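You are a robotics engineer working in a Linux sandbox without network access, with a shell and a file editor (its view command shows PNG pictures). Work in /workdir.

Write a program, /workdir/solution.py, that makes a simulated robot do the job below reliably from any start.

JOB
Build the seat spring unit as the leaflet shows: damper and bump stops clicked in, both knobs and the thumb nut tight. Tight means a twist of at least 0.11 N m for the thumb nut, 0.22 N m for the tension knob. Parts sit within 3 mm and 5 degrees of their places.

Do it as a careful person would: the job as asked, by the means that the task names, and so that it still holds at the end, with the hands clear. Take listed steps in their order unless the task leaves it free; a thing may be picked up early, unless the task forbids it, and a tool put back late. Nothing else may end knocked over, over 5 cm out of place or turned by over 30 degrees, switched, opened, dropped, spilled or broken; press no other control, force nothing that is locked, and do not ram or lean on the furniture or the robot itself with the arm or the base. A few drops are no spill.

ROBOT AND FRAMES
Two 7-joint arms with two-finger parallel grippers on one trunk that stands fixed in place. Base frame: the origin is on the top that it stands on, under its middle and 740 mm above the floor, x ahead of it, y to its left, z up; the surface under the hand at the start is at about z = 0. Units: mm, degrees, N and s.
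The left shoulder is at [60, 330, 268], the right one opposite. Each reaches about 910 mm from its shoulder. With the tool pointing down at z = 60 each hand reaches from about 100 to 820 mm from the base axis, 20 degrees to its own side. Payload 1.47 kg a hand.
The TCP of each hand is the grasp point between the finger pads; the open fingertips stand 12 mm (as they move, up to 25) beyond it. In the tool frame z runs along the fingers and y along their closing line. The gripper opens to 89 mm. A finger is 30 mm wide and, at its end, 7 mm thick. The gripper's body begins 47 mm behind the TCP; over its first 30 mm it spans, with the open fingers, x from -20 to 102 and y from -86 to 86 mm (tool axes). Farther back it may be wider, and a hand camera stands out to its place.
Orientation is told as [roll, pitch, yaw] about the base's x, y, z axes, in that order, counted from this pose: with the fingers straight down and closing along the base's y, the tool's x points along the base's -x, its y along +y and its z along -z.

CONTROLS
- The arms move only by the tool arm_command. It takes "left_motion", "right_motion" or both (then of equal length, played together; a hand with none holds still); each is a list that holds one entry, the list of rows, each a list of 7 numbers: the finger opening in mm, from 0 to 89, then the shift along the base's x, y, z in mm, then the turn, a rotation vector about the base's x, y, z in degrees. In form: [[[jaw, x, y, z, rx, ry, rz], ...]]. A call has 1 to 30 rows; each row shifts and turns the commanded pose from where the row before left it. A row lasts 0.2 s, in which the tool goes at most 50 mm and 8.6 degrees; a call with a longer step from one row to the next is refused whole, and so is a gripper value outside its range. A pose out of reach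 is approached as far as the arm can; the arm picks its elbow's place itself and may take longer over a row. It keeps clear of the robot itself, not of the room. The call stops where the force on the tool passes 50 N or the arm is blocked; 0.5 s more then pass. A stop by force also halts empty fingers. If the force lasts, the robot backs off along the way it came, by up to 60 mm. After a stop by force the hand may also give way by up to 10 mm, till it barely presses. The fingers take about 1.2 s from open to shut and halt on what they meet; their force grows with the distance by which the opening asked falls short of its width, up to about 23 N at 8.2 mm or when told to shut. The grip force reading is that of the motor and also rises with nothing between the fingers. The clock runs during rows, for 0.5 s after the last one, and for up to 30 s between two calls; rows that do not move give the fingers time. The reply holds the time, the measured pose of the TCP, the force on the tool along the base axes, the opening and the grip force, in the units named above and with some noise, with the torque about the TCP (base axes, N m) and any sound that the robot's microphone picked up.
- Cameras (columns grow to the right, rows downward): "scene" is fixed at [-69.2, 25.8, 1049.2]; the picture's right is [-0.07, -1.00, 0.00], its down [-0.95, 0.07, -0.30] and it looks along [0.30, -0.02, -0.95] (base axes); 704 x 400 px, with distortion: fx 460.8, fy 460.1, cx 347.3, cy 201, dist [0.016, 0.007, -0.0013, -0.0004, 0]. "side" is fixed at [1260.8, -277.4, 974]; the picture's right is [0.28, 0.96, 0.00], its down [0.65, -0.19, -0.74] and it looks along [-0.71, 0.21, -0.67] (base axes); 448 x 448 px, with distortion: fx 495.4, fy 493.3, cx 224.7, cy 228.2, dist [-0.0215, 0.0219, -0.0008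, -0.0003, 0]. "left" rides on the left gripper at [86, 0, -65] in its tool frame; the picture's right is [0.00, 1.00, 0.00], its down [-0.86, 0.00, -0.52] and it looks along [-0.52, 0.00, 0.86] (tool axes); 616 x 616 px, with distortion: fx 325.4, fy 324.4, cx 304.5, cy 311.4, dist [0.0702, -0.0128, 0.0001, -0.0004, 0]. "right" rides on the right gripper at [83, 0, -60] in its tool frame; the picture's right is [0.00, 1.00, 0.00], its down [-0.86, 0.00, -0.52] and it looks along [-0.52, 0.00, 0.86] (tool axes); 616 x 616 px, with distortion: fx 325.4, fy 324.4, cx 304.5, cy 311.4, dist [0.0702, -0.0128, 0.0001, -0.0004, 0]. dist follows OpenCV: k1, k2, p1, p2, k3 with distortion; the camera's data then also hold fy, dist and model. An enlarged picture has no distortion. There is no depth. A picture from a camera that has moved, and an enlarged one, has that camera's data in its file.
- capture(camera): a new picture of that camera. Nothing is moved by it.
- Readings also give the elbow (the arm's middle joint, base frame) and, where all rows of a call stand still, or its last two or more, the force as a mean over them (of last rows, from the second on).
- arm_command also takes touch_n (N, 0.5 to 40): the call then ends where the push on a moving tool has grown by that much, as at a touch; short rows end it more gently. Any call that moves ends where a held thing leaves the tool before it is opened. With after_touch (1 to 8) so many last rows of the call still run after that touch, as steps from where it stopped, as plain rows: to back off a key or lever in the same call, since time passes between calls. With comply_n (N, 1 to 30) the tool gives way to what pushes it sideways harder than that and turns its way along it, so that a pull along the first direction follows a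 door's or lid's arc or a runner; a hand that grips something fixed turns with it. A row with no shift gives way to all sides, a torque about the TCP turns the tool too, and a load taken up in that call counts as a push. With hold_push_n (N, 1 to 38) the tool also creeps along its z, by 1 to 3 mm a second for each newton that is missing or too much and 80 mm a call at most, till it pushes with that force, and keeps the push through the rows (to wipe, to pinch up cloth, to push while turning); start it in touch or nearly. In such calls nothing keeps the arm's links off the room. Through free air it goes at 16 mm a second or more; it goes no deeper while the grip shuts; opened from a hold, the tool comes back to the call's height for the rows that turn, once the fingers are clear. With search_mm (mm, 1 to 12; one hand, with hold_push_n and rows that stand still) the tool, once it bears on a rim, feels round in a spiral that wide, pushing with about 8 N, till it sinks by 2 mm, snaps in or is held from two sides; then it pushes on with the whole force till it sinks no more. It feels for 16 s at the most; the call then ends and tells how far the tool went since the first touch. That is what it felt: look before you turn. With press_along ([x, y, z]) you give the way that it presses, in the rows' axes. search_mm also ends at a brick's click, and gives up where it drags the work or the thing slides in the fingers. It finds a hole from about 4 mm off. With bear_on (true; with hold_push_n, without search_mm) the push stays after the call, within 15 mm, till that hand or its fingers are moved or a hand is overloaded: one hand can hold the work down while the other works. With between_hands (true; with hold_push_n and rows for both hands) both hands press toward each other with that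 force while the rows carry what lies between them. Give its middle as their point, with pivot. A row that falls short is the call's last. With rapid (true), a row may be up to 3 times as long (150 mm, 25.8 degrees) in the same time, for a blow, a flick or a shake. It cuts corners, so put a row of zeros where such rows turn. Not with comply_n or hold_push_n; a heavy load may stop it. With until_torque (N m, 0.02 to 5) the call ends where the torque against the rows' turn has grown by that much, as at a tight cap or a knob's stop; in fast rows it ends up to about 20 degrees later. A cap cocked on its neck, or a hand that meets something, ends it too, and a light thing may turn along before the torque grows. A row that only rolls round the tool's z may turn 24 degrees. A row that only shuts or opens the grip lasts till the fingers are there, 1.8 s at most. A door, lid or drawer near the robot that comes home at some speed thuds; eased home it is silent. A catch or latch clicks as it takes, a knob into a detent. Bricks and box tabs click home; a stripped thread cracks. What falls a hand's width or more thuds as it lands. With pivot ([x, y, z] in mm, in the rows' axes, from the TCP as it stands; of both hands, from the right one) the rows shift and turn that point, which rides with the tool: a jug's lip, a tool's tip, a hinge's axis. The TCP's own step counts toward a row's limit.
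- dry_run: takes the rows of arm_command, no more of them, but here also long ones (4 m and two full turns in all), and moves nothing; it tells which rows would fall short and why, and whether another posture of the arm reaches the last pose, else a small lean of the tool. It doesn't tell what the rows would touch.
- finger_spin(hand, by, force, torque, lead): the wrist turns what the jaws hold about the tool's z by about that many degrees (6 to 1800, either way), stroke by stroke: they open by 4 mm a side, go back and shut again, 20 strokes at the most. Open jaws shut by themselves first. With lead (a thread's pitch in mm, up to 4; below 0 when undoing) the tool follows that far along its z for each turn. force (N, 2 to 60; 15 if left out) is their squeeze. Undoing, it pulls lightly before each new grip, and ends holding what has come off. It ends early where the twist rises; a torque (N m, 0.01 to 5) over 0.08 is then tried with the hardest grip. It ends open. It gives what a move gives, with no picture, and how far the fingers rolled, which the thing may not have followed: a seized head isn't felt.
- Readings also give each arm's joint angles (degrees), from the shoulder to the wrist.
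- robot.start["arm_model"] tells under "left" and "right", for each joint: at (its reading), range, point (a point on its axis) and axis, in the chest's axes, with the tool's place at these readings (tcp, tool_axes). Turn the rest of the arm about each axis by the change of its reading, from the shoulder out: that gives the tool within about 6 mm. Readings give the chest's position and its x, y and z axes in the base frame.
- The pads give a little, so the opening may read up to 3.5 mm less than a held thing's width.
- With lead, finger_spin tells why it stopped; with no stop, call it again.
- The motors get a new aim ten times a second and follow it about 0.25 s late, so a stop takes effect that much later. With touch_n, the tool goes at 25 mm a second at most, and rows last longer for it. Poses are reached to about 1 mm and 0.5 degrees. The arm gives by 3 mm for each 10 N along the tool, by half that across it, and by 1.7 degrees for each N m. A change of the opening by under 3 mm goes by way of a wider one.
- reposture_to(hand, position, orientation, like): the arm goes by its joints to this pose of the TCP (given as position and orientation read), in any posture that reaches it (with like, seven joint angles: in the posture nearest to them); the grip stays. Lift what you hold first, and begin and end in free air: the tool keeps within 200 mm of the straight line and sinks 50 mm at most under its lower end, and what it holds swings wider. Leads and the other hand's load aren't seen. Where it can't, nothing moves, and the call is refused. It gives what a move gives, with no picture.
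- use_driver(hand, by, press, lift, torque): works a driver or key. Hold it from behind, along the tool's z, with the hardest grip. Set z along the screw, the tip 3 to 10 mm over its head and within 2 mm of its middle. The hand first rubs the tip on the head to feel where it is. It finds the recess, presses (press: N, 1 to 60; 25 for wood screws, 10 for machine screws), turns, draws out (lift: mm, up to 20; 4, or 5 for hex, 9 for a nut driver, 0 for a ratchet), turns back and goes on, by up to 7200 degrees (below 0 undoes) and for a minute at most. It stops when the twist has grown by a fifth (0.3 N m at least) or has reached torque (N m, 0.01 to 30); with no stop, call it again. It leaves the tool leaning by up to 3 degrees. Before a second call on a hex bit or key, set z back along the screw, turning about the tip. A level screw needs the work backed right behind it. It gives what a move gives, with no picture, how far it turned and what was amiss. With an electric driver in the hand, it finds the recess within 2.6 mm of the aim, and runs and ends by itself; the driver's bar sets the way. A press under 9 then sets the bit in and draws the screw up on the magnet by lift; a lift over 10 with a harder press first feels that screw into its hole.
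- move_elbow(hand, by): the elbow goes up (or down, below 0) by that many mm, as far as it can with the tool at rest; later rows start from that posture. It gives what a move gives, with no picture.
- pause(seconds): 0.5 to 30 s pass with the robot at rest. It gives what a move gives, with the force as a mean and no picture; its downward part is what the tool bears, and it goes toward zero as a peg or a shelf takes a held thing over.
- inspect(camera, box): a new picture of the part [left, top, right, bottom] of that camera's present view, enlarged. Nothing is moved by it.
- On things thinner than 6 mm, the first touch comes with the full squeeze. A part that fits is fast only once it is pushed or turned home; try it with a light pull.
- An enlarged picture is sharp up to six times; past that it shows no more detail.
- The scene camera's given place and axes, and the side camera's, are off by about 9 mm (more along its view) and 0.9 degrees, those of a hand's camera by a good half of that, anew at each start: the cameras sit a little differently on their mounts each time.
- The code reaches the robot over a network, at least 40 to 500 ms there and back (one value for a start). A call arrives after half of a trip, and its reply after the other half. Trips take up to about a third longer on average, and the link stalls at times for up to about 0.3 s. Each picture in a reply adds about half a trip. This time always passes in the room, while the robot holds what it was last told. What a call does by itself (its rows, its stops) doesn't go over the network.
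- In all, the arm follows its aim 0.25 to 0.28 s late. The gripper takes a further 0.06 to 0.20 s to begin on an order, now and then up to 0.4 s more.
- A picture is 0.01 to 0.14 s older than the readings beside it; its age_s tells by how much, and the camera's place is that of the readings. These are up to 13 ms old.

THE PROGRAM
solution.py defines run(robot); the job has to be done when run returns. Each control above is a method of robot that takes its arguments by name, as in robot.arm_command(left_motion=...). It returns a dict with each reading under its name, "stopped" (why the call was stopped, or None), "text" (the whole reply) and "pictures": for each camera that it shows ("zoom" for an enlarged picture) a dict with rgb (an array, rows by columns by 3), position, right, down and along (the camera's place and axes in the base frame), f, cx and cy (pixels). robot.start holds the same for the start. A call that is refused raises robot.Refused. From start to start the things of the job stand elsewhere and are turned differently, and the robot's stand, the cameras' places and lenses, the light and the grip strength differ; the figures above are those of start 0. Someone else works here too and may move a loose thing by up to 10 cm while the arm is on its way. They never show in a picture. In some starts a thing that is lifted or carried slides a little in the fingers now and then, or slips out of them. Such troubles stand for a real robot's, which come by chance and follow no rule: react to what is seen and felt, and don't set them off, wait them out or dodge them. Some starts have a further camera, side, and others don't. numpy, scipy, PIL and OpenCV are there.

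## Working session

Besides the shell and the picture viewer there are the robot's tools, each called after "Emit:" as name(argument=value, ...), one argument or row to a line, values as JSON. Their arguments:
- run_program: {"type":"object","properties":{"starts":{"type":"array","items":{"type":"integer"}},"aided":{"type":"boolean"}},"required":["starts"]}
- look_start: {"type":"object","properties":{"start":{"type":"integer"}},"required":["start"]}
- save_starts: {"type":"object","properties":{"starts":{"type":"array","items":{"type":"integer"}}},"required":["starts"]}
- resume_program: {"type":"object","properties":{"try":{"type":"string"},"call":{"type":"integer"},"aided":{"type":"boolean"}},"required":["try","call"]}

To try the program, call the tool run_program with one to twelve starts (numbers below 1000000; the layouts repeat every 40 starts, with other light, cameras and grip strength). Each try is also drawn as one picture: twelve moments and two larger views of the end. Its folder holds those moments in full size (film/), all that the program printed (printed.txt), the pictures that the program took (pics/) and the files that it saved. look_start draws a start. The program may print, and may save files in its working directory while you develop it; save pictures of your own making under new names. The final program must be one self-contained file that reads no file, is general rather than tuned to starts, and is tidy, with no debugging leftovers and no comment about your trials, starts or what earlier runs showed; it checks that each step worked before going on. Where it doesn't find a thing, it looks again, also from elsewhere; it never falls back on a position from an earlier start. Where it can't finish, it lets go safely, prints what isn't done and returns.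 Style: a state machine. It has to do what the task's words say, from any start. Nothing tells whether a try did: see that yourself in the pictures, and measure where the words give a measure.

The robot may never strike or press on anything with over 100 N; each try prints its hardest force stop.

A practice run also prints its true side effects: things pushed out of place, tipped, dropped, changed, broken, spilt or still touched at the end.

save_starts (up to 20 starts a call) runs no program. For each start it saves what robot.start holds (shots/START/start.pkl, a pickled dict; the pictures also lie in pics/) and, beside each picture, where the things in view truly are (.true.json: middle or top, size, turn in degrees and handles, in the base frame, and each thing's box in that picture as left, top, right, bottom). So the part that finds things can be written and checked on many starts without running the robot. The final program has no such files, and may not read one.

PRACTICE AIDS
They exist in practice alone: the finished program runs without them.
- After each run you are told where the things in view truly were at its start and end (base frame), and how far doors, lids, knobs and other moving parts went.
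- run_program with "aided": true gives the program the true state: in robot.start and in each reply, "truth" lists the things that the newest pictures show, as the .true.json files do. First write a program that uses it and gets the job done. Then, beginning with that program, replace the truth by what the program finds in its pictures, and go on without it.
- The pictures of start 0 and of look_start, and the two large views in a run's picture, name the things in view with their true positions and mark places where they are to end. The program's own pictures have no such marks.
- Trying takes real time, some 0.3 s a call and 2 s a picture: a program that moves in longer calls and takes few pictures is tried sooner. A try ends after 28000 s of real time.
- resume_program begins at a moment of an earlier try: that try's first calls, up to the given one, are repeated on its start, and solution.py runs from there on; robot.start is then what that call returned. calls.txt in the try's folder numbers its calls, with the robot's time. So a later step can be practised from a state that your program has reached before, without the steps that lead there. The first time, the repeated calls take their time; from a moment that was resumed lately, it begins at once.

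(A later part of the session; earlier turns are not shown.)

```bash
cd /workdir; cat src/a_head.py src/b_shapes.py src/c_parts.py
```

```text
"""Builds the seat spring unit with two arms, as a state machine.

Lengths are in mm, angles in degrees, forces in N; poses are 4x4 matrices in the base frame.
"""
import functools
import heapq
import itertools
from dataclasses import dataclass, field

import cv2
import numpy as np
from scipy.spatial.transform import Rotation

HANDS = ("left", "right")
X, Y, Z = np.eye(3)


class Trouble(Exception):
    """A step did not work out; the state machine decides how to go on."""


class Slipped(Trouble):
    """The part has left the fingers."""


class Declined(Trouble):
    """The robot would not make a move."""


# ---------------------------------------------------------------- poses

def unit(v):
    return v / np.maximum(np.linalg.norm(v, axis=-1, keepdims=True), 1e-9)


def pose(place=(0, 0, 0), turn=(0, 0, 0)):
    """The pose with this place and this rotation vector."""
    m = np.eye(4)
    m[:3, :3] = cv2.Rodrigues(np.radians(np.array(turn, float)))[0]
    m[:3, 3] = place
    return m


def apply(m, points):
    return np.asarray(points) @ m[:3, :3].T + m[:3, 3]


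def inverse(m):
    return np.linalg.inv(m)


def shifted(m, by):
    return pose(by) @ m


def turn_between(a, b):
    """The rotation vector, in base axes, that turns pose a into pose b."""
    return Rotation.from_matrix(b[:3, :3] @ a[:3, :3].T).as_rotvec(degrees=True)


def angle_between(u, v):
    return float(np.degrees(np.arccos(np.clip(unit(u) @ unit(v), -1, 1))))


def bearing(v):
    return float(np.degrees(np.arctan2(v[1], v[0])))


def wrap(angle, period=360):
    return (angle + period / 2) % period - period / 2


def tool_pose(place, yaw, pitch=0.0, roll=0.0):
    """The tool pose for an orientation as the robot tells it."""
    m = pose(place)
    m[:3, :3] = Rotation.from_euler("xyz", [roll, pitch, yaw], degrees=True).as_matrix() * [-1, 1, -1]
    return m


# ---------------------------------------------------------------- solids

def polygon_distance(corners, points):
    """Signed distance of 2-D points from a polygon, below 0 inside."""
    side = np.roll(corners, -1, 0) - corners
    dx, dy = points[:, :1] - corners[:, 0], points[:, 1:] - corners[:, 1]
    share = np.clip((dx * side[:, 0] + dy * side[:, 1]) / (side ** 2).sum(1), 0, 1)
    gap = np.sqrt(((dx - share * side[:, 0]) ** 2 + (dy - share * side[:, 1]) ** 2).min(1))
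    straddles = (dy >= 0) != (dy >= side[:, 1])
    crosses = straddles & ((dx * side[:, 1] - dy * side[:, 0] < 0) == (side[:, 1] > 0))
    return np.where(crosses.sum(1) % 2, -gap, gap)


def circle(radius, x=0.0, count=32):
    a = np.arange(count) * 2 * np.pi / count
    return np.c_[x + radius * np.cos(a), radius * np.sin(a)]


def plate(length, width, corner=0.0):
    """The anticlockwise outline of a rectangle, with its corners cut off."""
    x, y = length / 2, width / 2
    half = [(x, -y + corner), (x, y - corner), (x - corner, y), (-x + corner, y)] if corner else [(x, -y), (x, y)]
    return np.r_[half, -np.array(half)]


def line_points(a, b, step):
    count = int(np.ceil(np.linalg.norm(b - a) / step))
    share = (np.arange(count)[:, None] + 0.5) / count
    return np.c_[a + share * (b - a), np.tile(unit(b - a), (count, 1))]


class Turned:
    """A solid of revolution, from its anticlockwise (radius, height) profile, with its axis at x."""

    def __init__(self, profile, x=0.0, sides=True):
        self.profile, self.origin, self.sides = np.array(profile, float), x * X, sides
        self.run = np.roll(self.profile, -1, 0) - self.profile
        self.normals = unit(self.run[:, ::-1] * [1, -1])
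        (_, bottom), (radius, top) = self.profile.min(0), self.profile.max(0)
        self.low, self.high = np.array([x - radius, -radius, bottom]), np.array([x + radius, radius, top])
        self.section = self.profile.copy()
        self.section[self.profile[:, 0] == 0, 0] = -radius
        rings = [np.c_[circle(r, x, 24), np.full(24, h)] for r, h in self.profile]
        self.hulls = [np.r_[a, b] for a, b, (out, _) in zip(rings, rings[1:], self.normals) if out > 0.05]

    def distance(self, points):
        p = points - self.origin
        return polygon_distance(self.section, np.c_[np.hypot(p[:, 0], p[:, 1]), p[:, 2]])

    def edges(self, eye, step):
        """Points with their tangents on the rims and flanks that an eye at this place may see."""
        eye = eye - self.origin
        far, toward = np.hypot(*eye[:2]) + 1e-6, np.arctan2(eye[1], eye[0])
        found = []
        for k, (r, h) in enumerate(self.profile):
            if r == 0:
                continue
            count = max(12, int(2 * np.pi * r / step))
            a = (np.arange(count) + 0.5) * 2 * np.pi / count
            facing = self.normals[[k - 1, k]] @ np.array([far * np.cos(a) - r, np.full(count, eye[2] - h)])
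            smooth = self.normals[k - 1] @ self.normals[k] > 0.81
            a = a[(facing > 0).any(0) & ~(smooth & (facing > 0).all(0))] + toward
            found.append(np.c_[r * np.cos(a), r * np.sin(a), h + 0 * a, -np.sin(a), np.cos(a), 0 * a])
            out, up = self.normals[k]
            grazing = (out * r - up * (eye[2] - h)) / (out * far) if out > 0.05 else 2
            if abs(grazing) < 1 and self.sides:
                for a in toward + np.array([-1, 1]) * np.arccos(grazing):
                    lift = np.array([[np.cos(a), np.sin(a), 0], Z])
                    found.append(line_points(self.profile[k] @ lift, (self.profile[k] + self.run[k]) @ lift, step))
        return np.vstack(found) + np.r_[self.origin, 0, 0, 0]


class Slab:
    """A flat solid between two heights: an anticlockwise outline, less the holes in it."""

    def __init__(self, outline, bottom, top, holes=()):
        self.outline, self.holes = np.array(outline, float), holes
        self.low, self.high = np.r_[self.outline.min(0), bottom], np.r_[self.outline.max(0), top]
        ring = np.vstack([np.linspace(a, b, int(np.linalg.norm(b - a) / 25) + 1, endpoint=False)
                          for a, b in zip(self.outline, np.roll(self.outline, -1, 0))])
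        levels = np.linspace(bottom, top, int((top - bottom) / 25) + 2)
        self.hulls = [np.vstack([np.c_[ring, np.full(len(ring), level)] for level in levels])]

    def distance(self, points):
        flat = polygon_distance(self.outline, points[:, :2])
        for hole in self.holes:
            flat = np.maximum(flat, -polygon_distance(hole, points[:, :2]))
        both = np.c_[flat, np.maximum(self.low[2] - points[:, 2], points[:, 2] - self.high[2])]
        return np.linalg.norm(np.maximum(both, 0), axis=1) + np.minimum(both.max(1), 0)

    def edges(self, eye, step):
        found = []
        for ring in (self.outline, *(hole[::-1] for hole in self.holes)):
            closed = np.r_[ring, ring[:1]]
            run = np.diff(closed, axis=0)
            length = np.r_[0, np.cumsum(np.linalg.norm(run, axis=1))]
            count = max(12, int(length[-1] / step))
            at = (np.arange(count) + 0.5) * length[-1] / count
            flat = np.c_[np.interp(at, length, closed[:, 0]), np.interp(at, length, closed[:, 1])]
            way = unit(run)[np.searchsorted(length, at) - 1]
            wall_seen = ((eye[:2] - flat) * way[:, ::-1]) @ [1, -1] > 0
            for height, face_seen in ((self.low[2], eye[2] < self.low[2]), (self.high[2], eye[2] > self.high[2])):
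                found.append(np.c_[flat, height + 0 * at, way, 0 * at][wall_seen | face_seen])
        return np.vstack(found)


class Shape:
    """Solids that form one rigid thing."""

    def __init__(self, *solids):
        self.solids = solids
        self.low, self.high = np.min([s.low for s in solids], 0), np.max([s.high for s in solids], 0)
        self.middle, self.radius = (self.low + self.high) / 2, np.linalg.norm(self.high - self.low) / 2
        self.hulls = [hull for solid in solids for hull in solid.hulls]
        self.corners = np.array(list(itertools.product(*zip(self.low, self.high))))

    def distance(self, points, limit):
        """Signed distance of the points from the shape; it is not worked out beyond the limit."""
        gap = np.full(len(points), float(limit))
        for solid in self.solids:
            near = np.flatnonzero(((points > solid.low - limit) & (points < solid.high + limit)).all(1))
            if len(near):
                gap[near] = np.minimum(gap[near], solid.distance(points[near]))
        return gap

    def hides(self, points, eye):
        """Which of the points this shape hides from the eye."""
        way, far = unit(eye - points) + 1e-9, np.linalg.norm(eye - points, axis=1)
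        hidden = np.zeros(len(points), bool)
        for solid in self.solids:
            bounds = (np.array([solid.low, solid.high])[:, None] - points) / way
            enter, leave = np.maximum(bounds.min(0).max(1), 0), np.minimum(bounds.max(0).min(1), far)
            near = np.flatnonzero((leave > enter) & ~hidden)
            if len(near):
                steps = enter[near, None] + (leave - enter)[near, None] * np.linspace(0.12, 0.98, 16) ** 2
                samples = points[near, None] + steps[..., None] * way[near, None]
                hidden[near] = (solid.distance(samples.reshape(-1, 3)).reshape(len(near), -1) < -0.12).any(1)
        return hidden

    def edges(self, eye, step):
        found = np.vstack([solid.edges(eye, step) for solid in self.solids])
        return found[~self.hides(found[:, :3], eye)]

    def pieces(self):
        return [Shape(solid) for solid in self.solids]

    def spheres(self):
        """Small spheres (x, y, z, radius) along the shape's rims and flanks."""
        eyes = 1000 * np.array([(1, 0, 1), (-1, 0, -1), (0, 1, 1), (0, -1, -1)])
        points = np.vstack([solid.edges(eye, 4)[:, :3] for solid in self.solids for eye in eyes])
        points = points[np.unique(np.round(points / (self.radius / 12 + 5)), axis=0, return_index=True)[1]]
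        return np.c_[points, np.full(len(points), 0.5)]


# ---------------------------------------------------------------- the things of the job

PLATE_TOP, POST_X, POST_TOP, STOP_X, ROD_TOP = 12, 100, 127, 48, 122
POST = [(0, PLATE_TOP), (5, PLATE_TOP), (5, POST_TOP - 1.5), (4, POST_TOP), (0, POST_TOP)]
BOSS = [(3.6, 5), (8.8, 5), (8.8, 24), (3.6, 24)]
STAR = circle(1, count=48) * (20.2 + 1.45 * np.cos(np.arange(48) * np.pi / 4))[:, None]

BASE = Shape(Slab(plate(280, 100, 12), 0, PLATE_TOP, [circle(4.5, STOP_X), circle(4.5, -STOP_X)]),
             Turned(POST, POST_X), Turned(POST, -POST_X),
             Turned([(13.5, PLATE_TOP), (19, PLATE_TOP), (19, 26), (15.5, 26), (13.5, 24)]))
RACK = Shape(Slab(plate(164, 104, 4), 0, 18))
REST = Shape(Slab(plate(124, 14), 0, 12), *(Slab(plate(14, 56) + (x, 0), 0, 12) for x in (-69, 69)))
LEAFLET = Shape(Slab([(0, 0), (193, 0), (151, 265)], -210, 210))
BOARD, BOARD_IN_LEAFLET = Shape(Slab(plate(302, 420) + (154, 0), -3, 0)), pose(turn=60 * Z) @ pose(turn=-90 * X)
COLUMN = Shape(Turned([(0, 0), (64, 0), (64, 10), (48, 12), (50, 170), (75, 230), (75, 330), (0, 330)]))
CLAMP = Shape(Turned([(0, 0), (50, 0), (50, 65), (35, 90), (0, 90)]), Slab(plate(200, 56) - (20, 0), 85, 120))
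POLE = Shape(Turned([(0, 0), (35, 0), (35, 1200), (0, 1200)], -20))


@dataclass(frozen=True)
class Kind:
    """A kind of part. Its frame lies in the middle of its lower end, with z up as it is mounted."""
    name: str
    colour: str
    shape: Shape
    tilts: tuple  # how far it is tilted in the ways that it can lie other than upright
    band: tuple  # where the fingers take it: from and to which height, and how wide it is there
    seats: tuple  # how far along the base its places are
    height: float  # how high above the table it sits when mounted
    entry: float  # the height at which it meets its hole, post or rod

    @property
    def core(self):
        """The middle of that piece of it which has its colour."""
        return 27 * Z if self.colour == "blue" else self.shape.middle


def turned(*profile):
    return Shape(Turned(profile))


POSTS = (POST_X, -POST_X)
DAMPER = Kind("damper", "blue",
              turned((0, 0), (12, 0), (13, 1.3), (13, 52), (10, 55), (5, 55), (5, 74), (9, 74), (9, 77), (4, 77),
                     (4, 108), (3, 110), (0, 110)), (90,), (1, 52, 26), (0,), PLATE_TOP, 26)
STOP = Kind("bump stop", "black",
            turned((0, 0), (2.8, 0), (4, 1.6), (4, 8.5), (12, 8.5), (12, 28.5), (8, 45), (5, 47), (0, 47)),
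            (90, 180), (8.5, 28.5, 24), (STOP_X, -STOP_X), 3.5, PLATE_TOP)
CUP = Kind("spring cup", "yellow", turned((5.7, 0), (25, 0), (25, 5), (15, 5), (15, 16), (12, 19), (5.7, 19)),
           (133, 180), (5, 16, 30), POSTS, PLATE_TOP, POST_TOP)
SPRING = Kind("spring", "red", turned((16, 0), (22, 0), (22, 72), (16, 72)),
              (90,), (0, 72, 44), POSTS, 17, POST_TOP)
BRACKET = Kind("bracket", "green",
               Shape(Slab(plate(256, 48, 10), 0, 5, [circle(10.4, POST_X), circle(10.4, -POST_X), circle(4.6)]),
                     Turned(BOSS, STOP_X), Turned(BOSS, -STOP_X)), (), (0, 5, 48), (0,), 89, ROD_TOP)
BUSH = Kind("guide bush", "white",
            turned((5.8, 0), (8.7, 0), (9.9, 1.8), (9.9, 14), (15, 14), (15, 27), (14, 28), (5.8, 28)),
            (68, 90, 180), (14, 27, 30), POSTS, 80, POST_TOP)
KNOB = Kind("tension knob", "black",
            Shape(Turned([(5.8, 0), (10, 0), (10, 12), (5.8, 12)]), Slab(STAR, 12, 21.7),
                  Turned([(0, 21.7), (6, 23.2), (0, 23.2)], sides=False)), (52, 90, 180), (12, 22, 39), POSTS, 108, POST_TOP)
BUFFER = Kind("rubber buffer", "orange",
              turned((4.6, 1), (5.6, 0), (12, 0), (14, 2), (14, 10), (12, 12), (5.6, 12), (4.6, 11)),
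              (90,), (1, 11.5, 28), (0,), 94, ROD_TOP)
NUT = Kind("thumb nut", "yellow", turned((4.4, 0), (9, 0), (9, 5), (14.1, 5), (14.1, 17), (4.4, 17)),
           (45, 90, 180), (5, 17, 28), (0,), 106, ROD_TOP)
LEAFLET_ORDER = (DAMPER, STOP, CUP, SPRING, BRACKET, BUSH, KNOB, BUFFER, NUT)
FURNITURE = {"rack": (RACK, "white"), "rest": (REST, "wood")}
CLICKING = (DAMPER, STOP)
THREADS = {KNOB: (1.5, 0.22, 9.5), NUT: (1.25, 0.11, 7.5)}  # pitch, twist in N m that counts as tight, length


@dataclass(eq=False)
class Thing:
    name: str
    shape: Shape
    pose: np.ndarray
    kind: Kind = None
    seat: float = None  # how far along the base it sits, once it is on its post or in its hole
    fast: bool = False  # whether it has clicked in or is screwed tight
    home: bool = False  # whether it is all the way there, and fast if it has to be
    sure: bool = False  # whether it is known well enough how it lies

    @property
    def middle(self):
        return apply(self.pose, self.shape.middle)

    @property
    def tilt(self):
        return angle_between(self.pose[:3, 2], Z)

    @property
    def top(self):
        return apply(self.pose, self.shape.corners)[:, 2].max()

    def hides(self, points, eye):
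        back = inverse(self.pose)
        return self.shape.hides(apply(back, points), apply(back, eye))


def clearance(things, centres, radii, limit=30):
    """For each set of spheres, how far it keeps from the things; it is not worked out beyond the limit."""
    points, reach = centres.reshape(-1, 3), limit + radii.max()
    gap = np.full(len(points), reach)
    for thing in things:
        corners = apply(thing.pose, thing.shape.corners)
        near = np.flatnonzero(((points > corners.min(0) - reach) & (points < corners.max(0) + reach)).all(1))
        if len(near):
            gap[near] = np.minimum(gap[near], thing.shape.distance(apply(inverse(thing.pose), points[near]), reach))
    return np.minimum((gap.reshape(centres.shape[:-1]) - radii).min(-1), limit)
```

```bash
cd /workdir; cat src/d_view.py
```

```text
# ---------------------------------------------------------------- pictures

HUES = dict(red=(-12, 12, 0.4), orange=(14, 31, 0.5), wood=(30, 41, 0.3), yellow=(36, 66, 0.5), green=(110, 160, 0.25),
            blue=(200, 240, 0.3))


class View:
    """A picture from an arm's camera, with the tool's pose at that moment."""

    def __init__(self, picture, arm):
        self.rgb, self.arm, self.tool = np.ascontiguousarray(picture["rgb"]), arm, arm.pose
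        self.hand = np.r_[finger_spheres(arm.width), hand_spheres(arm.width)]
        self.focal = np.array([picture["f"], picture.get("fy", picture["f"])])
        self.centre = np.array([picture["cx"], picture["cy"]]) - 0.5
        self.dist = np.array(picture.get("dist", np.zeros(5)), float)
        self.size = np.array(self.rgb.shape[1::-1])
        self.blurred = {}

    @property
    def pose(self):
        return self.tool @ self.arm.mount

    @property
    def eye(self):
        return self.pose[:3, 3]

    def behind_hand(self, points):
        """Which of the points the hand hides."""
        eye = self.arm.mount[:3, 3]
        sight, centres = apply(inverse(self.tool), points) - eye, self.hand[:, :3] - eye
        far = np.linalg.norm(sight, axis=1)[:, None]
        along = np.clip(sight @ centres.T / far, 0, far)
        return ((centres ** 2).sum(1) - 2 * along * (sight @ centres.T) / far + along ** 2 < self.hand[:, 3] ** 2).any(1)

    def pixels(self, local):
        """Where points, given in the camera's frame, lie in the picture."""
        x, y = np.moveaxis(np.clip(local[..., :2] / np.maximum(local[..., 2:], 1e-3), -1.6, 1.6), -1, 0)
        k1, k2, p1, p2, k3 = self.dist
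        r = x * x + y * y
        gain = 1 + r * (k1 + r * (k2 + r * k3))
        bent = [x * gain + 2 * p1 * x * y + p2 * (r + 2 * x * x), y * gain + p1 * (r + 2 * y * y) + 2 * p2 * x * y]
        return np.stack(bent, -1) * self.focal + self.centre

    def project(self, points):
        return self.pixels(apply(inverse(self.pose), points))

    def shows(self, pixels, margin=1):
        return ((pixels >= margin) & (pixels <= self.size - 1 - margin)).all(-1)

    def rays(self, pixels):
        matrix = np.array([[self.focal[0], 0, self.centre[0]], [0, self.focal[1], self.centre[1]], [0, 0, 1]])
        flat = cv2.undistortPoints(np.array(pixels, float).reshape(-1, 1, 2), matrix, self.dist)[:, 0]
        return unit(np.c_[flat, np.ones(len(flat))] @ self.pose[:3, :3].T)

    def on_level(self, pixels, height):
        """The points at this height that the pixels show."""
        rays = self.rays(pixels)
        return self.eye + rays * ((height - self.eye[2]) / np.minimum(rays[:, 2:], -0.05))

    def scale(self, point):
        """Pixels per mm at this point."""
        return self.focal[0] / max(apply(inverse(self.pose), point)[2], 20)

    def worth(self, points):
        """Pixels per mm of the table at these points, in the way in which it is foreshortened."""
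        sight = self.eye - points
        return self.focal[0] * sight[..., 2] / (sight ** 2).sum(-1)

    def sees(self, points, things):
        """Which of the points lie in the picture and are hidden neither by the hand nor by one of the things."""
        seen = self.shows(self.project(points), 12) & ~self.behind_hand(points)
        for thing in things:
            seen[seen] = ~thing.hides(points[seen], self.eye)
        return seen

    def silhouette(self, shape, place, mask=None):
        """Marks the pixels that the shape covers."""
        mask = np.zeros(self.rgb.shape[:2], np.uint8) if mask is None else mask
        for hull in shape.hulls:
            local = apply(inverse(self.pose) @ place, hull)
            if (local[:, 2] > 10).sum() > 2:
                corners = cv2.convexHull(np.round(8 * self.pixels(local[local[:, 2] > 10])).astype(np.int32))
                cv2.fillConvexPoly(mask, corners, 1, shift=3)
        return mask

    def free(self, things=()):
        """Marks the pixels that neither the hand nor one of the things covers."""
        mask = np.zeros(self.rgb.shape[:2], np.uint8)
        for thing in things:
            self.silhouette(thing.shape, thing.pose, mask)
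        return (cv2.dilate(mask, np.ones((5, 5))) == 0) & self.past_hand

    def past_hand(self):
        coarse = np.stack(np.meshgrid(*(np.arange(3.5, size, 8) for size in self.size)), -1)
        hidden = self.behind_hand(self.eye + 300 * self.rays(coarse)).reshape(coarse.shape[:2]).astype(np.uint8)
        return cv2.resize(cv2.dilate(hidden, np.ones((3, 3))), tuple(self.size), interpolation=cv2.INTER_NEAREST) == 0

    def hsv(self):
        """Hue, saturation and brightness, with the table's colour as grey of brightness 1."""
        smooth = cv2.GaussianBlur(self.rgb.astype(np.float32), (0, 0), max(0.6, self.focal[0] / 1000))
        hue, saturation, value = cv2.split(cv2.cvtColor(smooth / np.float32(self.arm.white), cv2.COLOR_RGB2HSV))
        table = value[(saturation < 0.05) & (value > 90) & (value < 225) & self.free(self.arm.things)]
        return wrap(hue - 150) + 150, saturation, value / (np.median(table) if len(table) > 3000 else 145)

    def coloured(self, colour):
        """Marks the pixels that have this colour."""
        hue, saturation, value = self.hsv
        if colour == "white":
            return (saturation < 0.25) & (value > 1.2)
        if colour == "black":
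            plate_shows = ~self.free([thing for thing in self.arm.things if thing.shape is BASE]) & self.past_hand
            plate_value = np.median(value[plate_shows]) if plate_shows.any() else 0
            return (saturation < 0.25) & (value < np.where(plate_shows, 0.7 * plate_value, 0.62))
        low, high, least = HUES[colour]
        return (hue > low) & (hue < high) & (saturation > least - 0.2 * (value > 1.45)) & (value > 0.15)

    def sample(self, pixels, blur):
        """The picture's colours at these pixels, on a scale that makes dark and bright edges alike."""
        blur = 2 ** (round(2 * np.log2(max(blur, 0.7))) / 2)
        if blur not in self.blurred:
            self.blurred[blur] = np.log(cv2.GaussianBlur(self.rgb.astype(np.float32), (0, 0), blur) + 40)
        grid = np.asarray(pixels, np.float32).reshape(len(pixels), -1, 2)
        colours = cv2.remap(self.blurred[blur], grid, None, cv2.INTER_LINEAR, borderMode=cv2.BORDER_REPLICATE)
        return colours.reshape(*pixels.shape[:-1], 3)


class Outline:
    """The edges that a shape shows in one view, and the picture's edges that answer to them."""

    def __init__(self, view, shape, place, screens=(), step=None):
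        self.view = view
        self.scale = view.scale(apply(place, shape.middle))
        edges = shape.edges(apply(inverse(place), view.eye), step or max(shape.radius / 45, 1.5 / self.scale))
        points = apply(place, edges[:, :3])
        pixels = view.project(points)
        along = view.project(points + 0.2 * edges[:, 3:] @ place[:3, :3].T) - pixels
        keep = view.shows(pixels, 3) & ~view.behind_hand(points)
        for screen in screens:
            keep[keep] = ~screen.hides(points[keep], view.eye)
        self.share_seen = keep.mean() if len(keep) else 0.0
        self.points, self.pixels, self.normals = edges[keep, :3], pixels[keep], unit(along[keep, ::-1] * [1, -1])

    def contrast(self, pixels, blur):
        """How strongly the colour changes across the model's edges, if they lay at these pixels (0 to 1)."""
        across = self.normals[:, None] * max(blur, 0.8)
        change = self.view.sample(pixels + across, blur) - self.view.sample(pixels - across, blur)
        change = np.linalg.norm(change, axis=-1)
        return change / (change + 0.2)

    def best_shift(self, reach):
        """The shift in the picture, of up to so many mm, that lays the outline on the most edges."""
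        shift, span = np.zeros(2), reach * self.scale
        while True:
            pitch = max(span / 10, 0.5)
            steps = np.arange(-span, span + 1e-6, pitch)
            tries = shift + np.stack(np.meshgrid(steps, steps), -1).reshape(-1, 2)
            shift = tries[self.contrast(self.pixels[:, None] + tries, 0.6 * pitch).mean(0).argmax()]
            span = 2 * pitch
            if pitch < max(0.3 * self.scale, 0.6):
                return shift

    def match(self, reach):
        """Finds for each point the likeliest edge within so many mm; gives its offset and its strength."""
        span = max(reach * self.scale, 2.5)
        steps = np.linspace(-span, span, 25)
        blur = max(span / 10, 0.1 * self.scale)
        strength = self.contrast(self.pixels[:, None] + steps[:, None] * self.normals[:, None], blur)
        before, here, after = strength[:, :-2], strength[:, 1:-1], strength[:, 2:]
        worth = here * (here >= before) * (here > after) * np.exp(-1.5 * (steps[1:-1] / span) ** 2)
        best = np.arange(len(worth)), worth.argmax(1)
        bend = np.minimum(before[best] - 2 * here[best] + after[best], -1e-6)
        nudge = np.clip(0.5 * (before[best] - after[best]) / bend, -0.5, 0.5)
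        return steps[1:-1][best[1]] + nudge * (steps[1] - steps[0]), here[best] * (worth[best] > 0)


def align(views, shape, model, spread, reaches, screens=(), start=0.0):
    """Fits parameters so that the shape's edges lie on those in the views.

    model(x, view) gives the shape's pose. `spread` tells how far each parameter may be from its start. Gives the
    parameters and how well the edges are borne out, from 0 to 1.
    """
    spread = np.array(spread, float)
    start = start + 0 * spread
    x, support = start.copy(), 0.0
    for reach in reaches:
        found = []
        for view in views:
            outline = Outline(view, shape, model(x, view), screens)
            if len(outline.points) >= 8:
                found.append((outline, *outline.match(reach)))
        if not found:
            return x, 0.0

        def misses(x):
            parts = []
            for outline, offset, _ in found:
                pixels = outline.view.project(apply(model(x, outline.view), outline.points))
                parts.append((((pixels - outline.pixels) * outline.normals).sum(1) - offset) / outline.scale)
            return np.concatenate(parts)

        strength = np.concatenate([s for _, _, s in found])
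        grain = np.concatenate([np.full(len(s), 0.08 + 0.3 / o.scale) for o, _, s in found])
        miss = misses(x)
        slopes = np.stack([(misses(x + 1e-3 * d) - miss) / 1e-3 for d in np.diag(spread)], 1)
        change = np.zeros(len(x))
        for width in np.geomspace(1, 0.25, 6) * reach:
            left = miss + slopes @ change
            weight = strength ** 2 / (1 + (left / np.maximum(width, grain)) ** 2) ** 2 / grain ** 2
            change = -np.linalg.solve((slopes.T * weight) @ slopes + np.eye(len(x)),
                                      (slopes.T * weight) @ miss + (x - start) / spread)
        x = x + change * spread
        support = float(np.mean((abs(miss + slopes @ change) < 2.5 * grain) * np.minimum(strength / 0.25, 1)))
    return x, support
```

```bash
cd /workdir; cat src/e_arm.py
```

```text
# ---------------------------------------------------------------- the arms

WIDE = 89


def finger_tip(width):
    """How far the fingertips stand beyond the TCP at this opening."""
    return np.sqrt(55 ** 2 - (width / 2 - 9.5) ** 2) - 30


def finger_spheres(width):
    """Spheres (x, y, z, radius) that fill the fingers, in the tool's frame."""
    tip, half = finger_tip(width), width / 2
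    one = [(x, half + 3.5, tip - back, 3.5) for x in (-12, -6, 0, 6, 12) for back in (3.5, 8.5)]
    one += [(x, half + 7, tip - back, 7) for x in (-9, 0, 9) for back in (17, 26, 35)]
    return np.r_[one, np.multiply(one, [1, -1, 1, 1])]


def hand_spheres(width):
    """Spheres that fill the hand behind the fingers."""
    knuckle = [np.interp(width, (0, 45, WIDE), column) for column in ((53, 73, 88), (-38, -51, -70))]
    link = np.linspace((width / 2 + 11, finger_tip(width) - 44), np.subtract(knuckle, (12, 0)), 3)
    link = np.r_[link, np.linspace(link[-1], (40, -100), 3)[1:]]
    spheres = [(x, side * y, z, 12) for x in (-6, 6) for side in (-1, 1) for y, z in link]
    spheres += [(0, y, -57, 10) for y in (-28, -14, 0, 14, 28)]
    spheres += [(x, y, -52, 6) for x in (-16, 16) for y in range(-32, 33, 8)]
    spheres += [(0, y, z, r) for y in (-24, 0, 24) for z, r in ((-80, 26), (-110, 31), (-140, 36))]
    spheres += [(0, 0, -175, 44), (-44, 0, -95, 19), (-44, 0, -112, 19)]
    return np.array(spheres)


def placed(poses, spheres):
    """The centres of the spheres for each of the poses."""
    return np.einsum("nij,kj->nki", poses[:, :3, :3], spheres[:, :3]) + poses[:, None, :3, 3]


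class Chain:
    """The kinematics of one arm, worked out for many postures at once; joint angles are in radians."""

    def __init__(self, model, chest, side):
        self.side, self.rest, self.limits = side, np.radians(model["at"]), np.radians(model["range"])
        self.points, self.axes = apply(chest, model["point"]), unit(np.array(model["axis"])) @ chest[:3, :3].T
        self.tool = pose(apply(chest, model["tcp"]))
        self.tool[:3, :3] = chest[:3, :3] @ Rotation.from_matrix(np.transpose(model["tool_axes"])).as_matrix()
        self.shoulder, self.crosses = self.points[1], np.cross(np.eye(3), self.axes[:, None])

    def forward(self, joints):
        """The tool's poses, and a point and the axis of each joint."""
        frames, points, axes = np.tile(np.eye(4), (len(joints), 1, 1)), [], []
        angles = (joints - self.rest).T[..., None, None]
        for point, axis, cross, angle in zip(self.points, self.axes, self.crosses, angles):
            points.append(frames[:, :3, :3] @ point + frames[:, :3, 3])
            axes.append(frames[:, :3, :3] @ axis)
            frames[:, :3, :3] = frames[:, :3, :3] @ (
                np.eye(3) + np.sin(angle) * cross + (1 - np.cos(angle)) * (cross @ cross))
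            frames[:, :3, 3] = points[-1] - frames[:, :3, :3] @ point
        return frames @ self.tool, np.stack(points, 1), np.stack(axes, 1)

    def solve(self, poses, seed=None):
        """Postures with the elbow up for the tool poses, and whether each is reached with room to spare."""
        if seed is None:
            out = poses[:, :3, 3] - 200 * poses[:, :3, 2] - self.shoulder
            azimuth = np.arctan2(out[:, 1], out[:, 0])
            yaw = np.arctan2(-poses[:, 1, 0] - poses[:, 0, 1], poses[:, 1, 1] - poses[:, 0, 0])
            seed = np.tile(np.radians([0, 0, 0, 110, 0, 70, 0.0]), (len(poses), 1))
            seed[:, 0] = -self.side * azimuth
            seed[:, 6] = wrap(self.side * (yaw - azimuth) - np.pi, 2 * np.pi)
        joints = np.array(np.broadcast_to(seed, (len(poses), 7)))
        miss, busy = np.zeros(len(poses)), np.arange(len(poses))
        for _ in range(25):
            tools, points, axes = self.forward(joints[busy])
            turn = Rotation.from_matrix(poses[busy, :3, :3] @ tools[:, :3, :3].transpose(0, 2, 1)).as_rotvec()
            error = np.c_[(poses[busy, :3, 3] - tools[:, :3, 3]) / 300, turn, -0.03 * joints[busy, 2]]
            slopes = np.concatenate([np.cross(axes, tools[:, None, :3, 3] - points) / 300, axes,
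                                     np.zeros((len(busy), 7, 1)) + 0.03 * np.eye(7)[:, 2:3]], 2)
            step = np.linalg.solve(slopes @ slopes.transpose(0, 2, 1) + 2e-4 * np.eye(7), slopes @ error[..., None])
            size = abs(step).max(1)
            joints[busy] = np.clip(joints[busy] + step[..., 0] * np.minimum(1, 0.4 / (size + 1e-9)), *self.limits.T)
            miss[busy] = 300 * np.linalg.norm(error[:, :6], axis=1)
            busy = busy[size[:, 0] > 1e-3]
            if not len(busy):
                break
        return joints, (miss < 1) & (self.spare(joints) > 8) & (self.stretch(joints) < 647.5)

    def spare(self, joints):
        """How many degrees the nearest joint is from the end of its range; those of the elbow count double."""
        return np.degrees(np.minimum(joints - self.limits[:, 0], self.limits[:, 1] - joints) * [1, 1, 1, 2, 1, 1, 1]).min(1)

    def stretch(self, joints):
        """The distance of the wrist from the shoulder."""
        return np.linalg.norm(self.forward(joints)[1][:, 5] - self.shoulder, axis=1)

    def spheres(self, joints):
        """The centres and radii of spheres that fill the arm from the elbow to the hand."""
        tools, points, axes = self.forward(joints)
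        elbow, wrist, flange = points[:, 3], points[:, 5], tools[:, :3, 3] - 225 * tools[:, :3, 2]
        forearm = [elbow + share * (wrist - elbow) for share in (0.25, 0.5, 0.75)]
        return np.stack([elbow, *forearm, wrist, flange], 1), np.array([75, 70, 62, 62, 66, 52.0])


class Arm:
    """One arm with its hand and camera. It moves clear of the things that it is told of."""

    def __init__(self, robot, name, things):
        start = robot.start
        chest = pose(start["chest position"])
        chest[:3, :3] = np.transpose(start["chest axes"])
        self.robot, self.name, self.things, self.side = robot, name, things, 1 if name == "left" else -1
        self.chain = Chain(start["arm_model"][name], chest, self.side)
        self.column = Thing("arm's foot", COLUMN, pose(self.chain.shoulder * [1, 1, 0]))
        things.append(self.column)
        self.other, self.load, self.hold, self.jaw, self.sounds = None, None, None, WIDE, ""
        self.read(start)
        picture = start["pictures"][name]
        camera = pose(picture["position"])
        camera[:3, :3] = Rotation.from_matrix(np.transpose([picture[k] for k in ("right", "down", "along")])).as_matrix()
        self.aim, self.mount, self.white = self.pose, inverse(self.pose) @ camera, np.ones(3)
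        self.parked, self.keep_out, self.barred, self.poor_holds = False, self.outline(), [], []

    def read(self, reply):
        roll, pitch, yaw = reply[f"{self.name}_orientation"]
        self.pose = tool_pose(reply[f"{self.name}_position"], yaw, pitch, roll)
        self.joints = np.radians(reply[f"{self.name}_joint angles"])
        self.width, self.force = reply[f"{self.name}_width"], np.array(reply[f"{self.name}_ft_force"])
        self.text, self.stopped = reply["text"], reply["stopped"]
        self.sounds += str(reply.get("heard", ""))
        if self.load:
            self.load.pose = self.pose @ self.hold

    def call(self, control, **arguments):
        try:
            self.read(getattr(self.robot, control)(**arguments))
        except self.robot.Refused as refusal:
            raise Declined(f"{control} was refused: {refusal}") from refusal
        if self.load and (self.width < 8 or "left the tool" in str(self.stopped)):
            self.load = None
            raise Slipped("the part slipped out of the fingers")

    # Moving

    def rows(self, goal, step=40, turn=7):
        """Rows that take the aim straight to the goal."""
        shift, rotation = goal[:3, 3] - self.aim[:3, 3], turn_between(self.aim, goal)
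        count = int(np.ceil(max(np.linalg.norm(shift) / step, np.linalg.norm(rotation) / turn, 1e-6)))
        return [[float(self.jaw), *(shift / count).tolist(), *(rotation / count).tolist()]] * count

    def still(self, count):
        return [[float(self.jaw)] + [0.0] * 6] * count

    def play(self, rows, **options):
        """Plays the rows; tells whether they all ran."""
        for first in range(0, len(rows), 30):
            self.call("arm_command", **{f"{self.name}_motion": [rows[first:first + 30]]}, **options)
            if self.stopped:
                break
        return not self.stopped

    def glide(self, goal, step=40, **options):
        """Goes straight to the goal; tells whether it got there without a stop."""
        arrived = self.play(self.rows(goal, step) + self.still(1), **options)
        self.aim = goal if arrived and np.linalg.norm(goal[:3, 3] - self.pose[:3, 3]) < 4 else self.pose
        return arrived

    def settle(self, axes=(1, 1, 0)):
        """Makes up for what the tool, or its load, is off its aim; the arm takes its aims in whole millimetres."""
        point = self.hold[:3, 3] if self.load else np.zeros(3)
        for _ in range(2):
            miss = (apply(self.aim, point) - apply(self.pose, point)) * axes
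            if abs(miss).max() > 0.7:
                self.play([[float(self.jaw), *np.round(miss).tolist(), 0.0, 0.0, 0.0]] + self.still(2))

    def lift(self, by, step=40, **options):
        """Goes straight up, or down; tells whether it got there without a stop."""
        return self.glide(shifted(self.aim, (self.pose[2, 3] + by - self.aim[2, 3]) * Z), step, **options)

    def grip(self, jaw):
        if jaw != self.jaw:
            self.jaw = jaw
            self.play(self.still(2))

    def hand(self, jaw):
        """Spheres that fill the whole hand with its camera, with a margin behind the fingers."""
        camera = apply(self.mount, -13 * Z)
        stalk = np.c_[np.linspace(camera, (36, 0, -128), 4), (23, 14, 14, 14)]
        return np.r_[finger_spheres(jaw), np.r_[hand_spheres(jaw), stalk] + (0, 0, 0, 2)]

    def lowest(self, tools, jaw):
        """The height of the hand's lowest point for each of the tool poses."""
        hand = self.hand(jaw)
        return (placed(tools, hand)[..., 2] - hand[:, 3]).min(1)

    def room(self, joints, jaw, skip=()):
        """For each posture, how far the arm and the hand keep from the things and from the other arm."""
        things = [thing for thing in self.things if thing is not self.load and thing not in skip]
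        tools, hand = self.chain.forward(joints)[0], self.hand(jaw)
        centres, (links, girths) = placed(tools, hand), self.chain.spheres(joints)
        gap = np.minimum(clearance(things, centres, hand[:, 3]),
                         clearance([thing for thing in things if thing is not self.column], links, girths))
        gap = np.minimum(gap, (links[..., 2] - girths).min(1))
        gap = np.minimum(gap, (np.linalg.norm(links[..., :2] - POLE.middle[:2], axis=2) - girths).min(1) - 68)
        centres, radii = np.concatenate([centres, links], 1), np.r_[hand[:, 3], girths]
        for centre, radius in zip(*self.other.keep_out):
            gap = np.minimum(gap, (np.linalg.norm(centres - centre, axis=2) - radii).min(1) - radius)
        return gap

    def outline(self):
        """A few spheres round this arm as it stands, with the margin that the robot keeps from itself."""
        centres, radii = self.chain.spheres(self.joints[None])
        more = [(centres[0, 0] + self.chain.shoulder) / 2, *apply(self.pose, [(0, 0, -30), (25, 0, -110)])]
        foot = self.chain.shoulder - np.outer((0, 60, 120), Z)
        return np.r_[centres[0], more, foot], np.r_[radii, 80, 70, 95, 100, 100, 100] + 25

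    def raised(self, joints, height):
        """A posture near the given one with the TCP at least this high, or None."""
        tool = self.chain.forward(joints[None])[0][0]
        if tool[2, 3] >= height:
            return joints
        out = (tool[:3, 3] - self.chain.shoulder) * [1, 1, 0]
        pulls = (0, -60, -120, -180) if np.linalg.norm(out) > 260 else (120, 180, 60, 0)
        tries = np.array([shifted(tool, pull * unit(out) + (height - tool[2, 3]) * Z) for pull in pulls])
        postures, fine = self.chain.solve(tries, joints)
        return postures[fine.argmax()] if fine.any() else None

    def margins(self, joints):
        """For each posture, how far the arm and its load keep from everything, and how high they are."""
        gap, tools = self.room(joints, self.jaw), self.chain.forward(joints)[0]
        low = self.lowest(tools, self.jaw)
        if self.load:
            points = placed(tools @ self.hold, self.load.shape.spheres)
            gap = np.minimum(gap, clearance([t for t in self.things if t is not self.load], points, np.ones(1)))
            low = np.minimum(low, points[..., 2].min(1))
        return gap, low

    def passable(self, path, margin):
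        """Whether the postures keep so far from everything, and high, but for the two ends."""
        steps = np.linalg.norm(np.diff(placed(self.chain.forward(path)[0], 80 * np.eye(3)), axis=0), axis=2).max(1)
        gone = np.r_[0, np.cumsum(steps)]

        def enough(values, slope, plenty):
            ramp = np.minimum(values[0] + slope * gone, values[-1] + slope * (gone[-1] - gone))
            return (values >= np.minimum(ramp - 10 * slope - 1, plenty)).all()

        gap, low = self.margins(path)
        return enough(gap, 0.15, margin) and enough(low, 0.3, 90)

    def sidesteps(self, joints):
        """Postures near the given one that have the most room round them."""
        steps = [(*aside, up) for far in (50, 120) for aside in circle(far, count=8) for up in (0, 50, 130)]
        postures, fine = self.chain.solve(np.array([pose(step) for step in steps]) @ self.chain.forward(joints[None])[0], joints)
        room = np.min([self.margins(joints + share * (postures - joints))[0] for share in (0.2, 0.4, 0.7, 1)], 0)
        return postures[fine][np.argsort(-room[fine])[:8]]

    def ways(self, goal):
        """Gives lists of postures by which the arm might get to the goal posture, the lowest and plainest first."""
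        lifted = [[self.raised(end, height) for end in (self.joints, goal)] for height in (0, 170, 230, 300, 370, 430)]
        lifted = [pair for pair in lifted if pair[0] is not None and pair[1] is not None]
        yield from lifted
        detours, fine = self.chain.solve(np.array([self.around(azimuth, reach, 400) for azimuth in (0, -30, 35)
                                                   for reach in (420, 300)]))
        for detour, (first, last) in itertools.product(detours[fine], lifted):
            yield first, np.r_[detour[:6], (first[6] + last[6]) / 2], last
        for detour in detours[fine][:4:2]:
            for first in self.sidesteps(self.joints):
                yield first, np.r_[detour[:6], first[6]], lifted[-1][1]
            for last in self.sidesteps(goal):
                yield lifted[-1][0], np.r_[detour[:6], last[6]], last

    def route(self, goal, margin=22):
        """Postures that lead to the goal posture and keep so far from everything, or None."""
        for way in self.ways(goal):
            hops, path = [], []
            for a, b in itertools.pairwise([self.joints, *way, goal]):
                sweep = np.degrees(abs(b - a) * [1, 1, 1, 1, 0.6, 0.6, 0.4]).max()
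                hops += list(np.linspace(a, b, int(np.ceil(sweep / 70)) + 1)[1:])
                path += list(np.linspace(a, b, int(sweep / 1.5) + 2))
            if self.passable(np.array(path), margin):
                return hops
        return None

    def swing(self, goal, joints=None):
        """Goes to the goal through free air, once the other arm is out of the way."""
        self.other.park()
        self.travel(goal, joints)

    def travel(self, goal, joints=None):
        if joints is None:
            (joints,), (fine,) = self.chain.solve(goal[None])
            if not fine:
                raise Trouble(f"out of the {self.name} arm's reach")
        hops = self.route(joints)
        hops = self.route(joints, 8) if hops is None else hops
        if hops is None:
            raise Trouble(f"no free way for the {self.name} arm")
        self.parked = False
        for k, hop in enumerate(hops):
            self.hop(goal if k == len(hops) - 1 else self.chain.forward(hop[None])[0][0], hop)

    def hop(self, tool, joints):
        """Goes to the posture by the joints; where the robot declines that, in a straight line if that is free."""
        angles = Rotation.from_matrix(tool[:3, :3] * [-1, 1, -1]).as_euler("xyz", degrees=True)
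        try:
            self.call("reposture_to", hand=self.name, position=tool[:3, 3].tolist(), orientation=angles.tolist(),
                      like=np.degrees(joints).tolist())
            self.aim = self.pose if self.stopped else tool
        except Declined:
            note("declined", tool[:3, 3], np.degrees(joints))
            self.barred.append(joints)
            shares = np.linspace(0, 1, 40)
            line = np.array([pose(self.pose[:3, 3] + share * (tool - self.pose)[:3, 3], share * turn_between(self.pose, tool))
                             @ shifted(self.pose, -self.pose[:3, 3]) for share in shares])
            postures, fine = self.chain.solve(line, self.joints + shares[:, None] * (joints - self.joints))
            if not (fine[1:].all() and self.passable(postures, 10) and self.glide(tool) and self.aim is tool):
                raise
        if self.stopped:
            raise Trouble(f"the {self.name} arm was stopped: {self.stopped}")

    def around(self, azimuth, reach, height, pitch=0.0):
        """A tool pose told from the shoulder, with the azimuth counted toward the arm's own side."""
        place = self.chain.shoulder * [1, 1, 0] + apply(pose(turn=self.side * azimuth * Z), [reach, 0, height])
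        return tool_pose(place, self.side * (azimuth + 90), pitch)

    def park(self):
        """Takes the arm out of the other one's way."""
        if not self.parked:
            self.travel(self.around(75, 420, 520))
            self.parked, self.keep_out = True, self.outline()

    def strain(self, joints):
        """A cost for postures near the end of a joint's range or of the arm's reach, or near the robot's own body."""
        cost = np.maximum(40 - self.chain.spare(joints), 0) / 20 + np.maximum(self.chain.stretch(joints) - 615, 0) / 15
        links, girths = self.chain.spheres(joints)
        hand = self.hand(0)[-16:]
        centres = np.concatenate([links, placed(self.chain.forward(joints)[0], hand)], 1)
        for axis, least in ((self.other.chain.shoulder, 160), (POLE.middle, 85)):
            gaps = np.linalg.norm((centres - axis)[..., :2], axis=2) - np.r_[girths, hand[:, 3]]
            cost += np.maximum(least - gaps.min(1), 0) / 5
        for barred in self.barred:
            cost += np.maximum(12 - np.degrees(abs(joints - barred)[:, :4]).max(1), 0)
        return cost

    def distrust(self, hold):
        """A cost for holds like those with which this arm has just had trouble."""
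        return sum(2 * (abs(hold - poor)[:3, :3].max() < 0.2) + (abs(hold - poor).max() < 2) for poor in self.poor_holds)

    def ease(self, tools):
        """The least strain with which the arm gets to one of the tool poses."""
        joints, fine = self.chain.solve(tools)
        return self.strain(joints)[fine].min(initial=np.inf)

    # Looking

    def viewpoint(self, point, distance, screens, yaw=None):
        """A free pose that sees the point past the screens, with its posture and its cost; or None."""
        tries = np.array(list(itertools.product(range(0, 360, 20), (-30, -15, 0, 15, 30, 45), (1, 1.3, 1.7))))
        tools = np.array([tool_pose((0, 0, 0), turn, lean) for turn, lean, _ in tries])
        cameras = tools @ self.mount
        eyes = point - cameras[:, :3, 2] * distance * tries[:, 2:]
        tools[:, :3, 3] = eyes - cameras[:, :3, 3]
        joints, fine = self.chain.solve(tools)
        cost = self.strain(joints) + abs(tries[:, 1]) / 20 + 3 * (tries[:, 2] - 1)
        cost += abs(joints - self.joints).sum(1) / 4 if yaw is None else abs(wrap(tries[:, 0] - yaw)) / 25
        fine &= (self.room(joints, self.jaw) > 25) & (self.lowest(tools, self.jaw) > 125) & (tools[:, 0, 3] > 60)
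        queue = sorted((cost[k], k, False) for k in np.flatnonzero(fine))
        ring = point + np.c_[circle(12, count=6), np.zeros(6)]
        while queue:
            total, k, weighed = heapq.heappop(queue)
            if not weighed:
                hidden = np.any([thing.hides(ring, eyes[k]) for thing in screens], 0).mean()
                heapq.heappush(queue, (total + 12 * hidden, k, True))
            elif self.route(joints[k]) is not None:
                return tools[k], joints[k], total
        return None

    def look(self, point=None, size=None):
        """A picture from the hand's camera; with a point, an enlarged one of so many mm round it."""
        if point is None:
            picture = self.robot.capture(camera=self.name)["pictures"][self.name]
        else:
            whole = self.robot.start["pictures"][self.name]
            local = apply(inverse(self.pose @ self.mount), point)
            middle = local[:2] / local[2] * whole["f"] + [whole["cx"], whole["cy"]]
            width = len(whole["rgb"])
            half = np.clip(size / 2 / local[2] * whole["f"], width / 12, width / 2)
            middle = np.clip(middle, half, width - half)
            box = np.round(np.r_[middle - half, middle + half]).astype(int).tolist()
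            picture = self.robot.inspect(camera=self.name, box=box)["pictures"]["zoom"]
        return View(picture, self)
```

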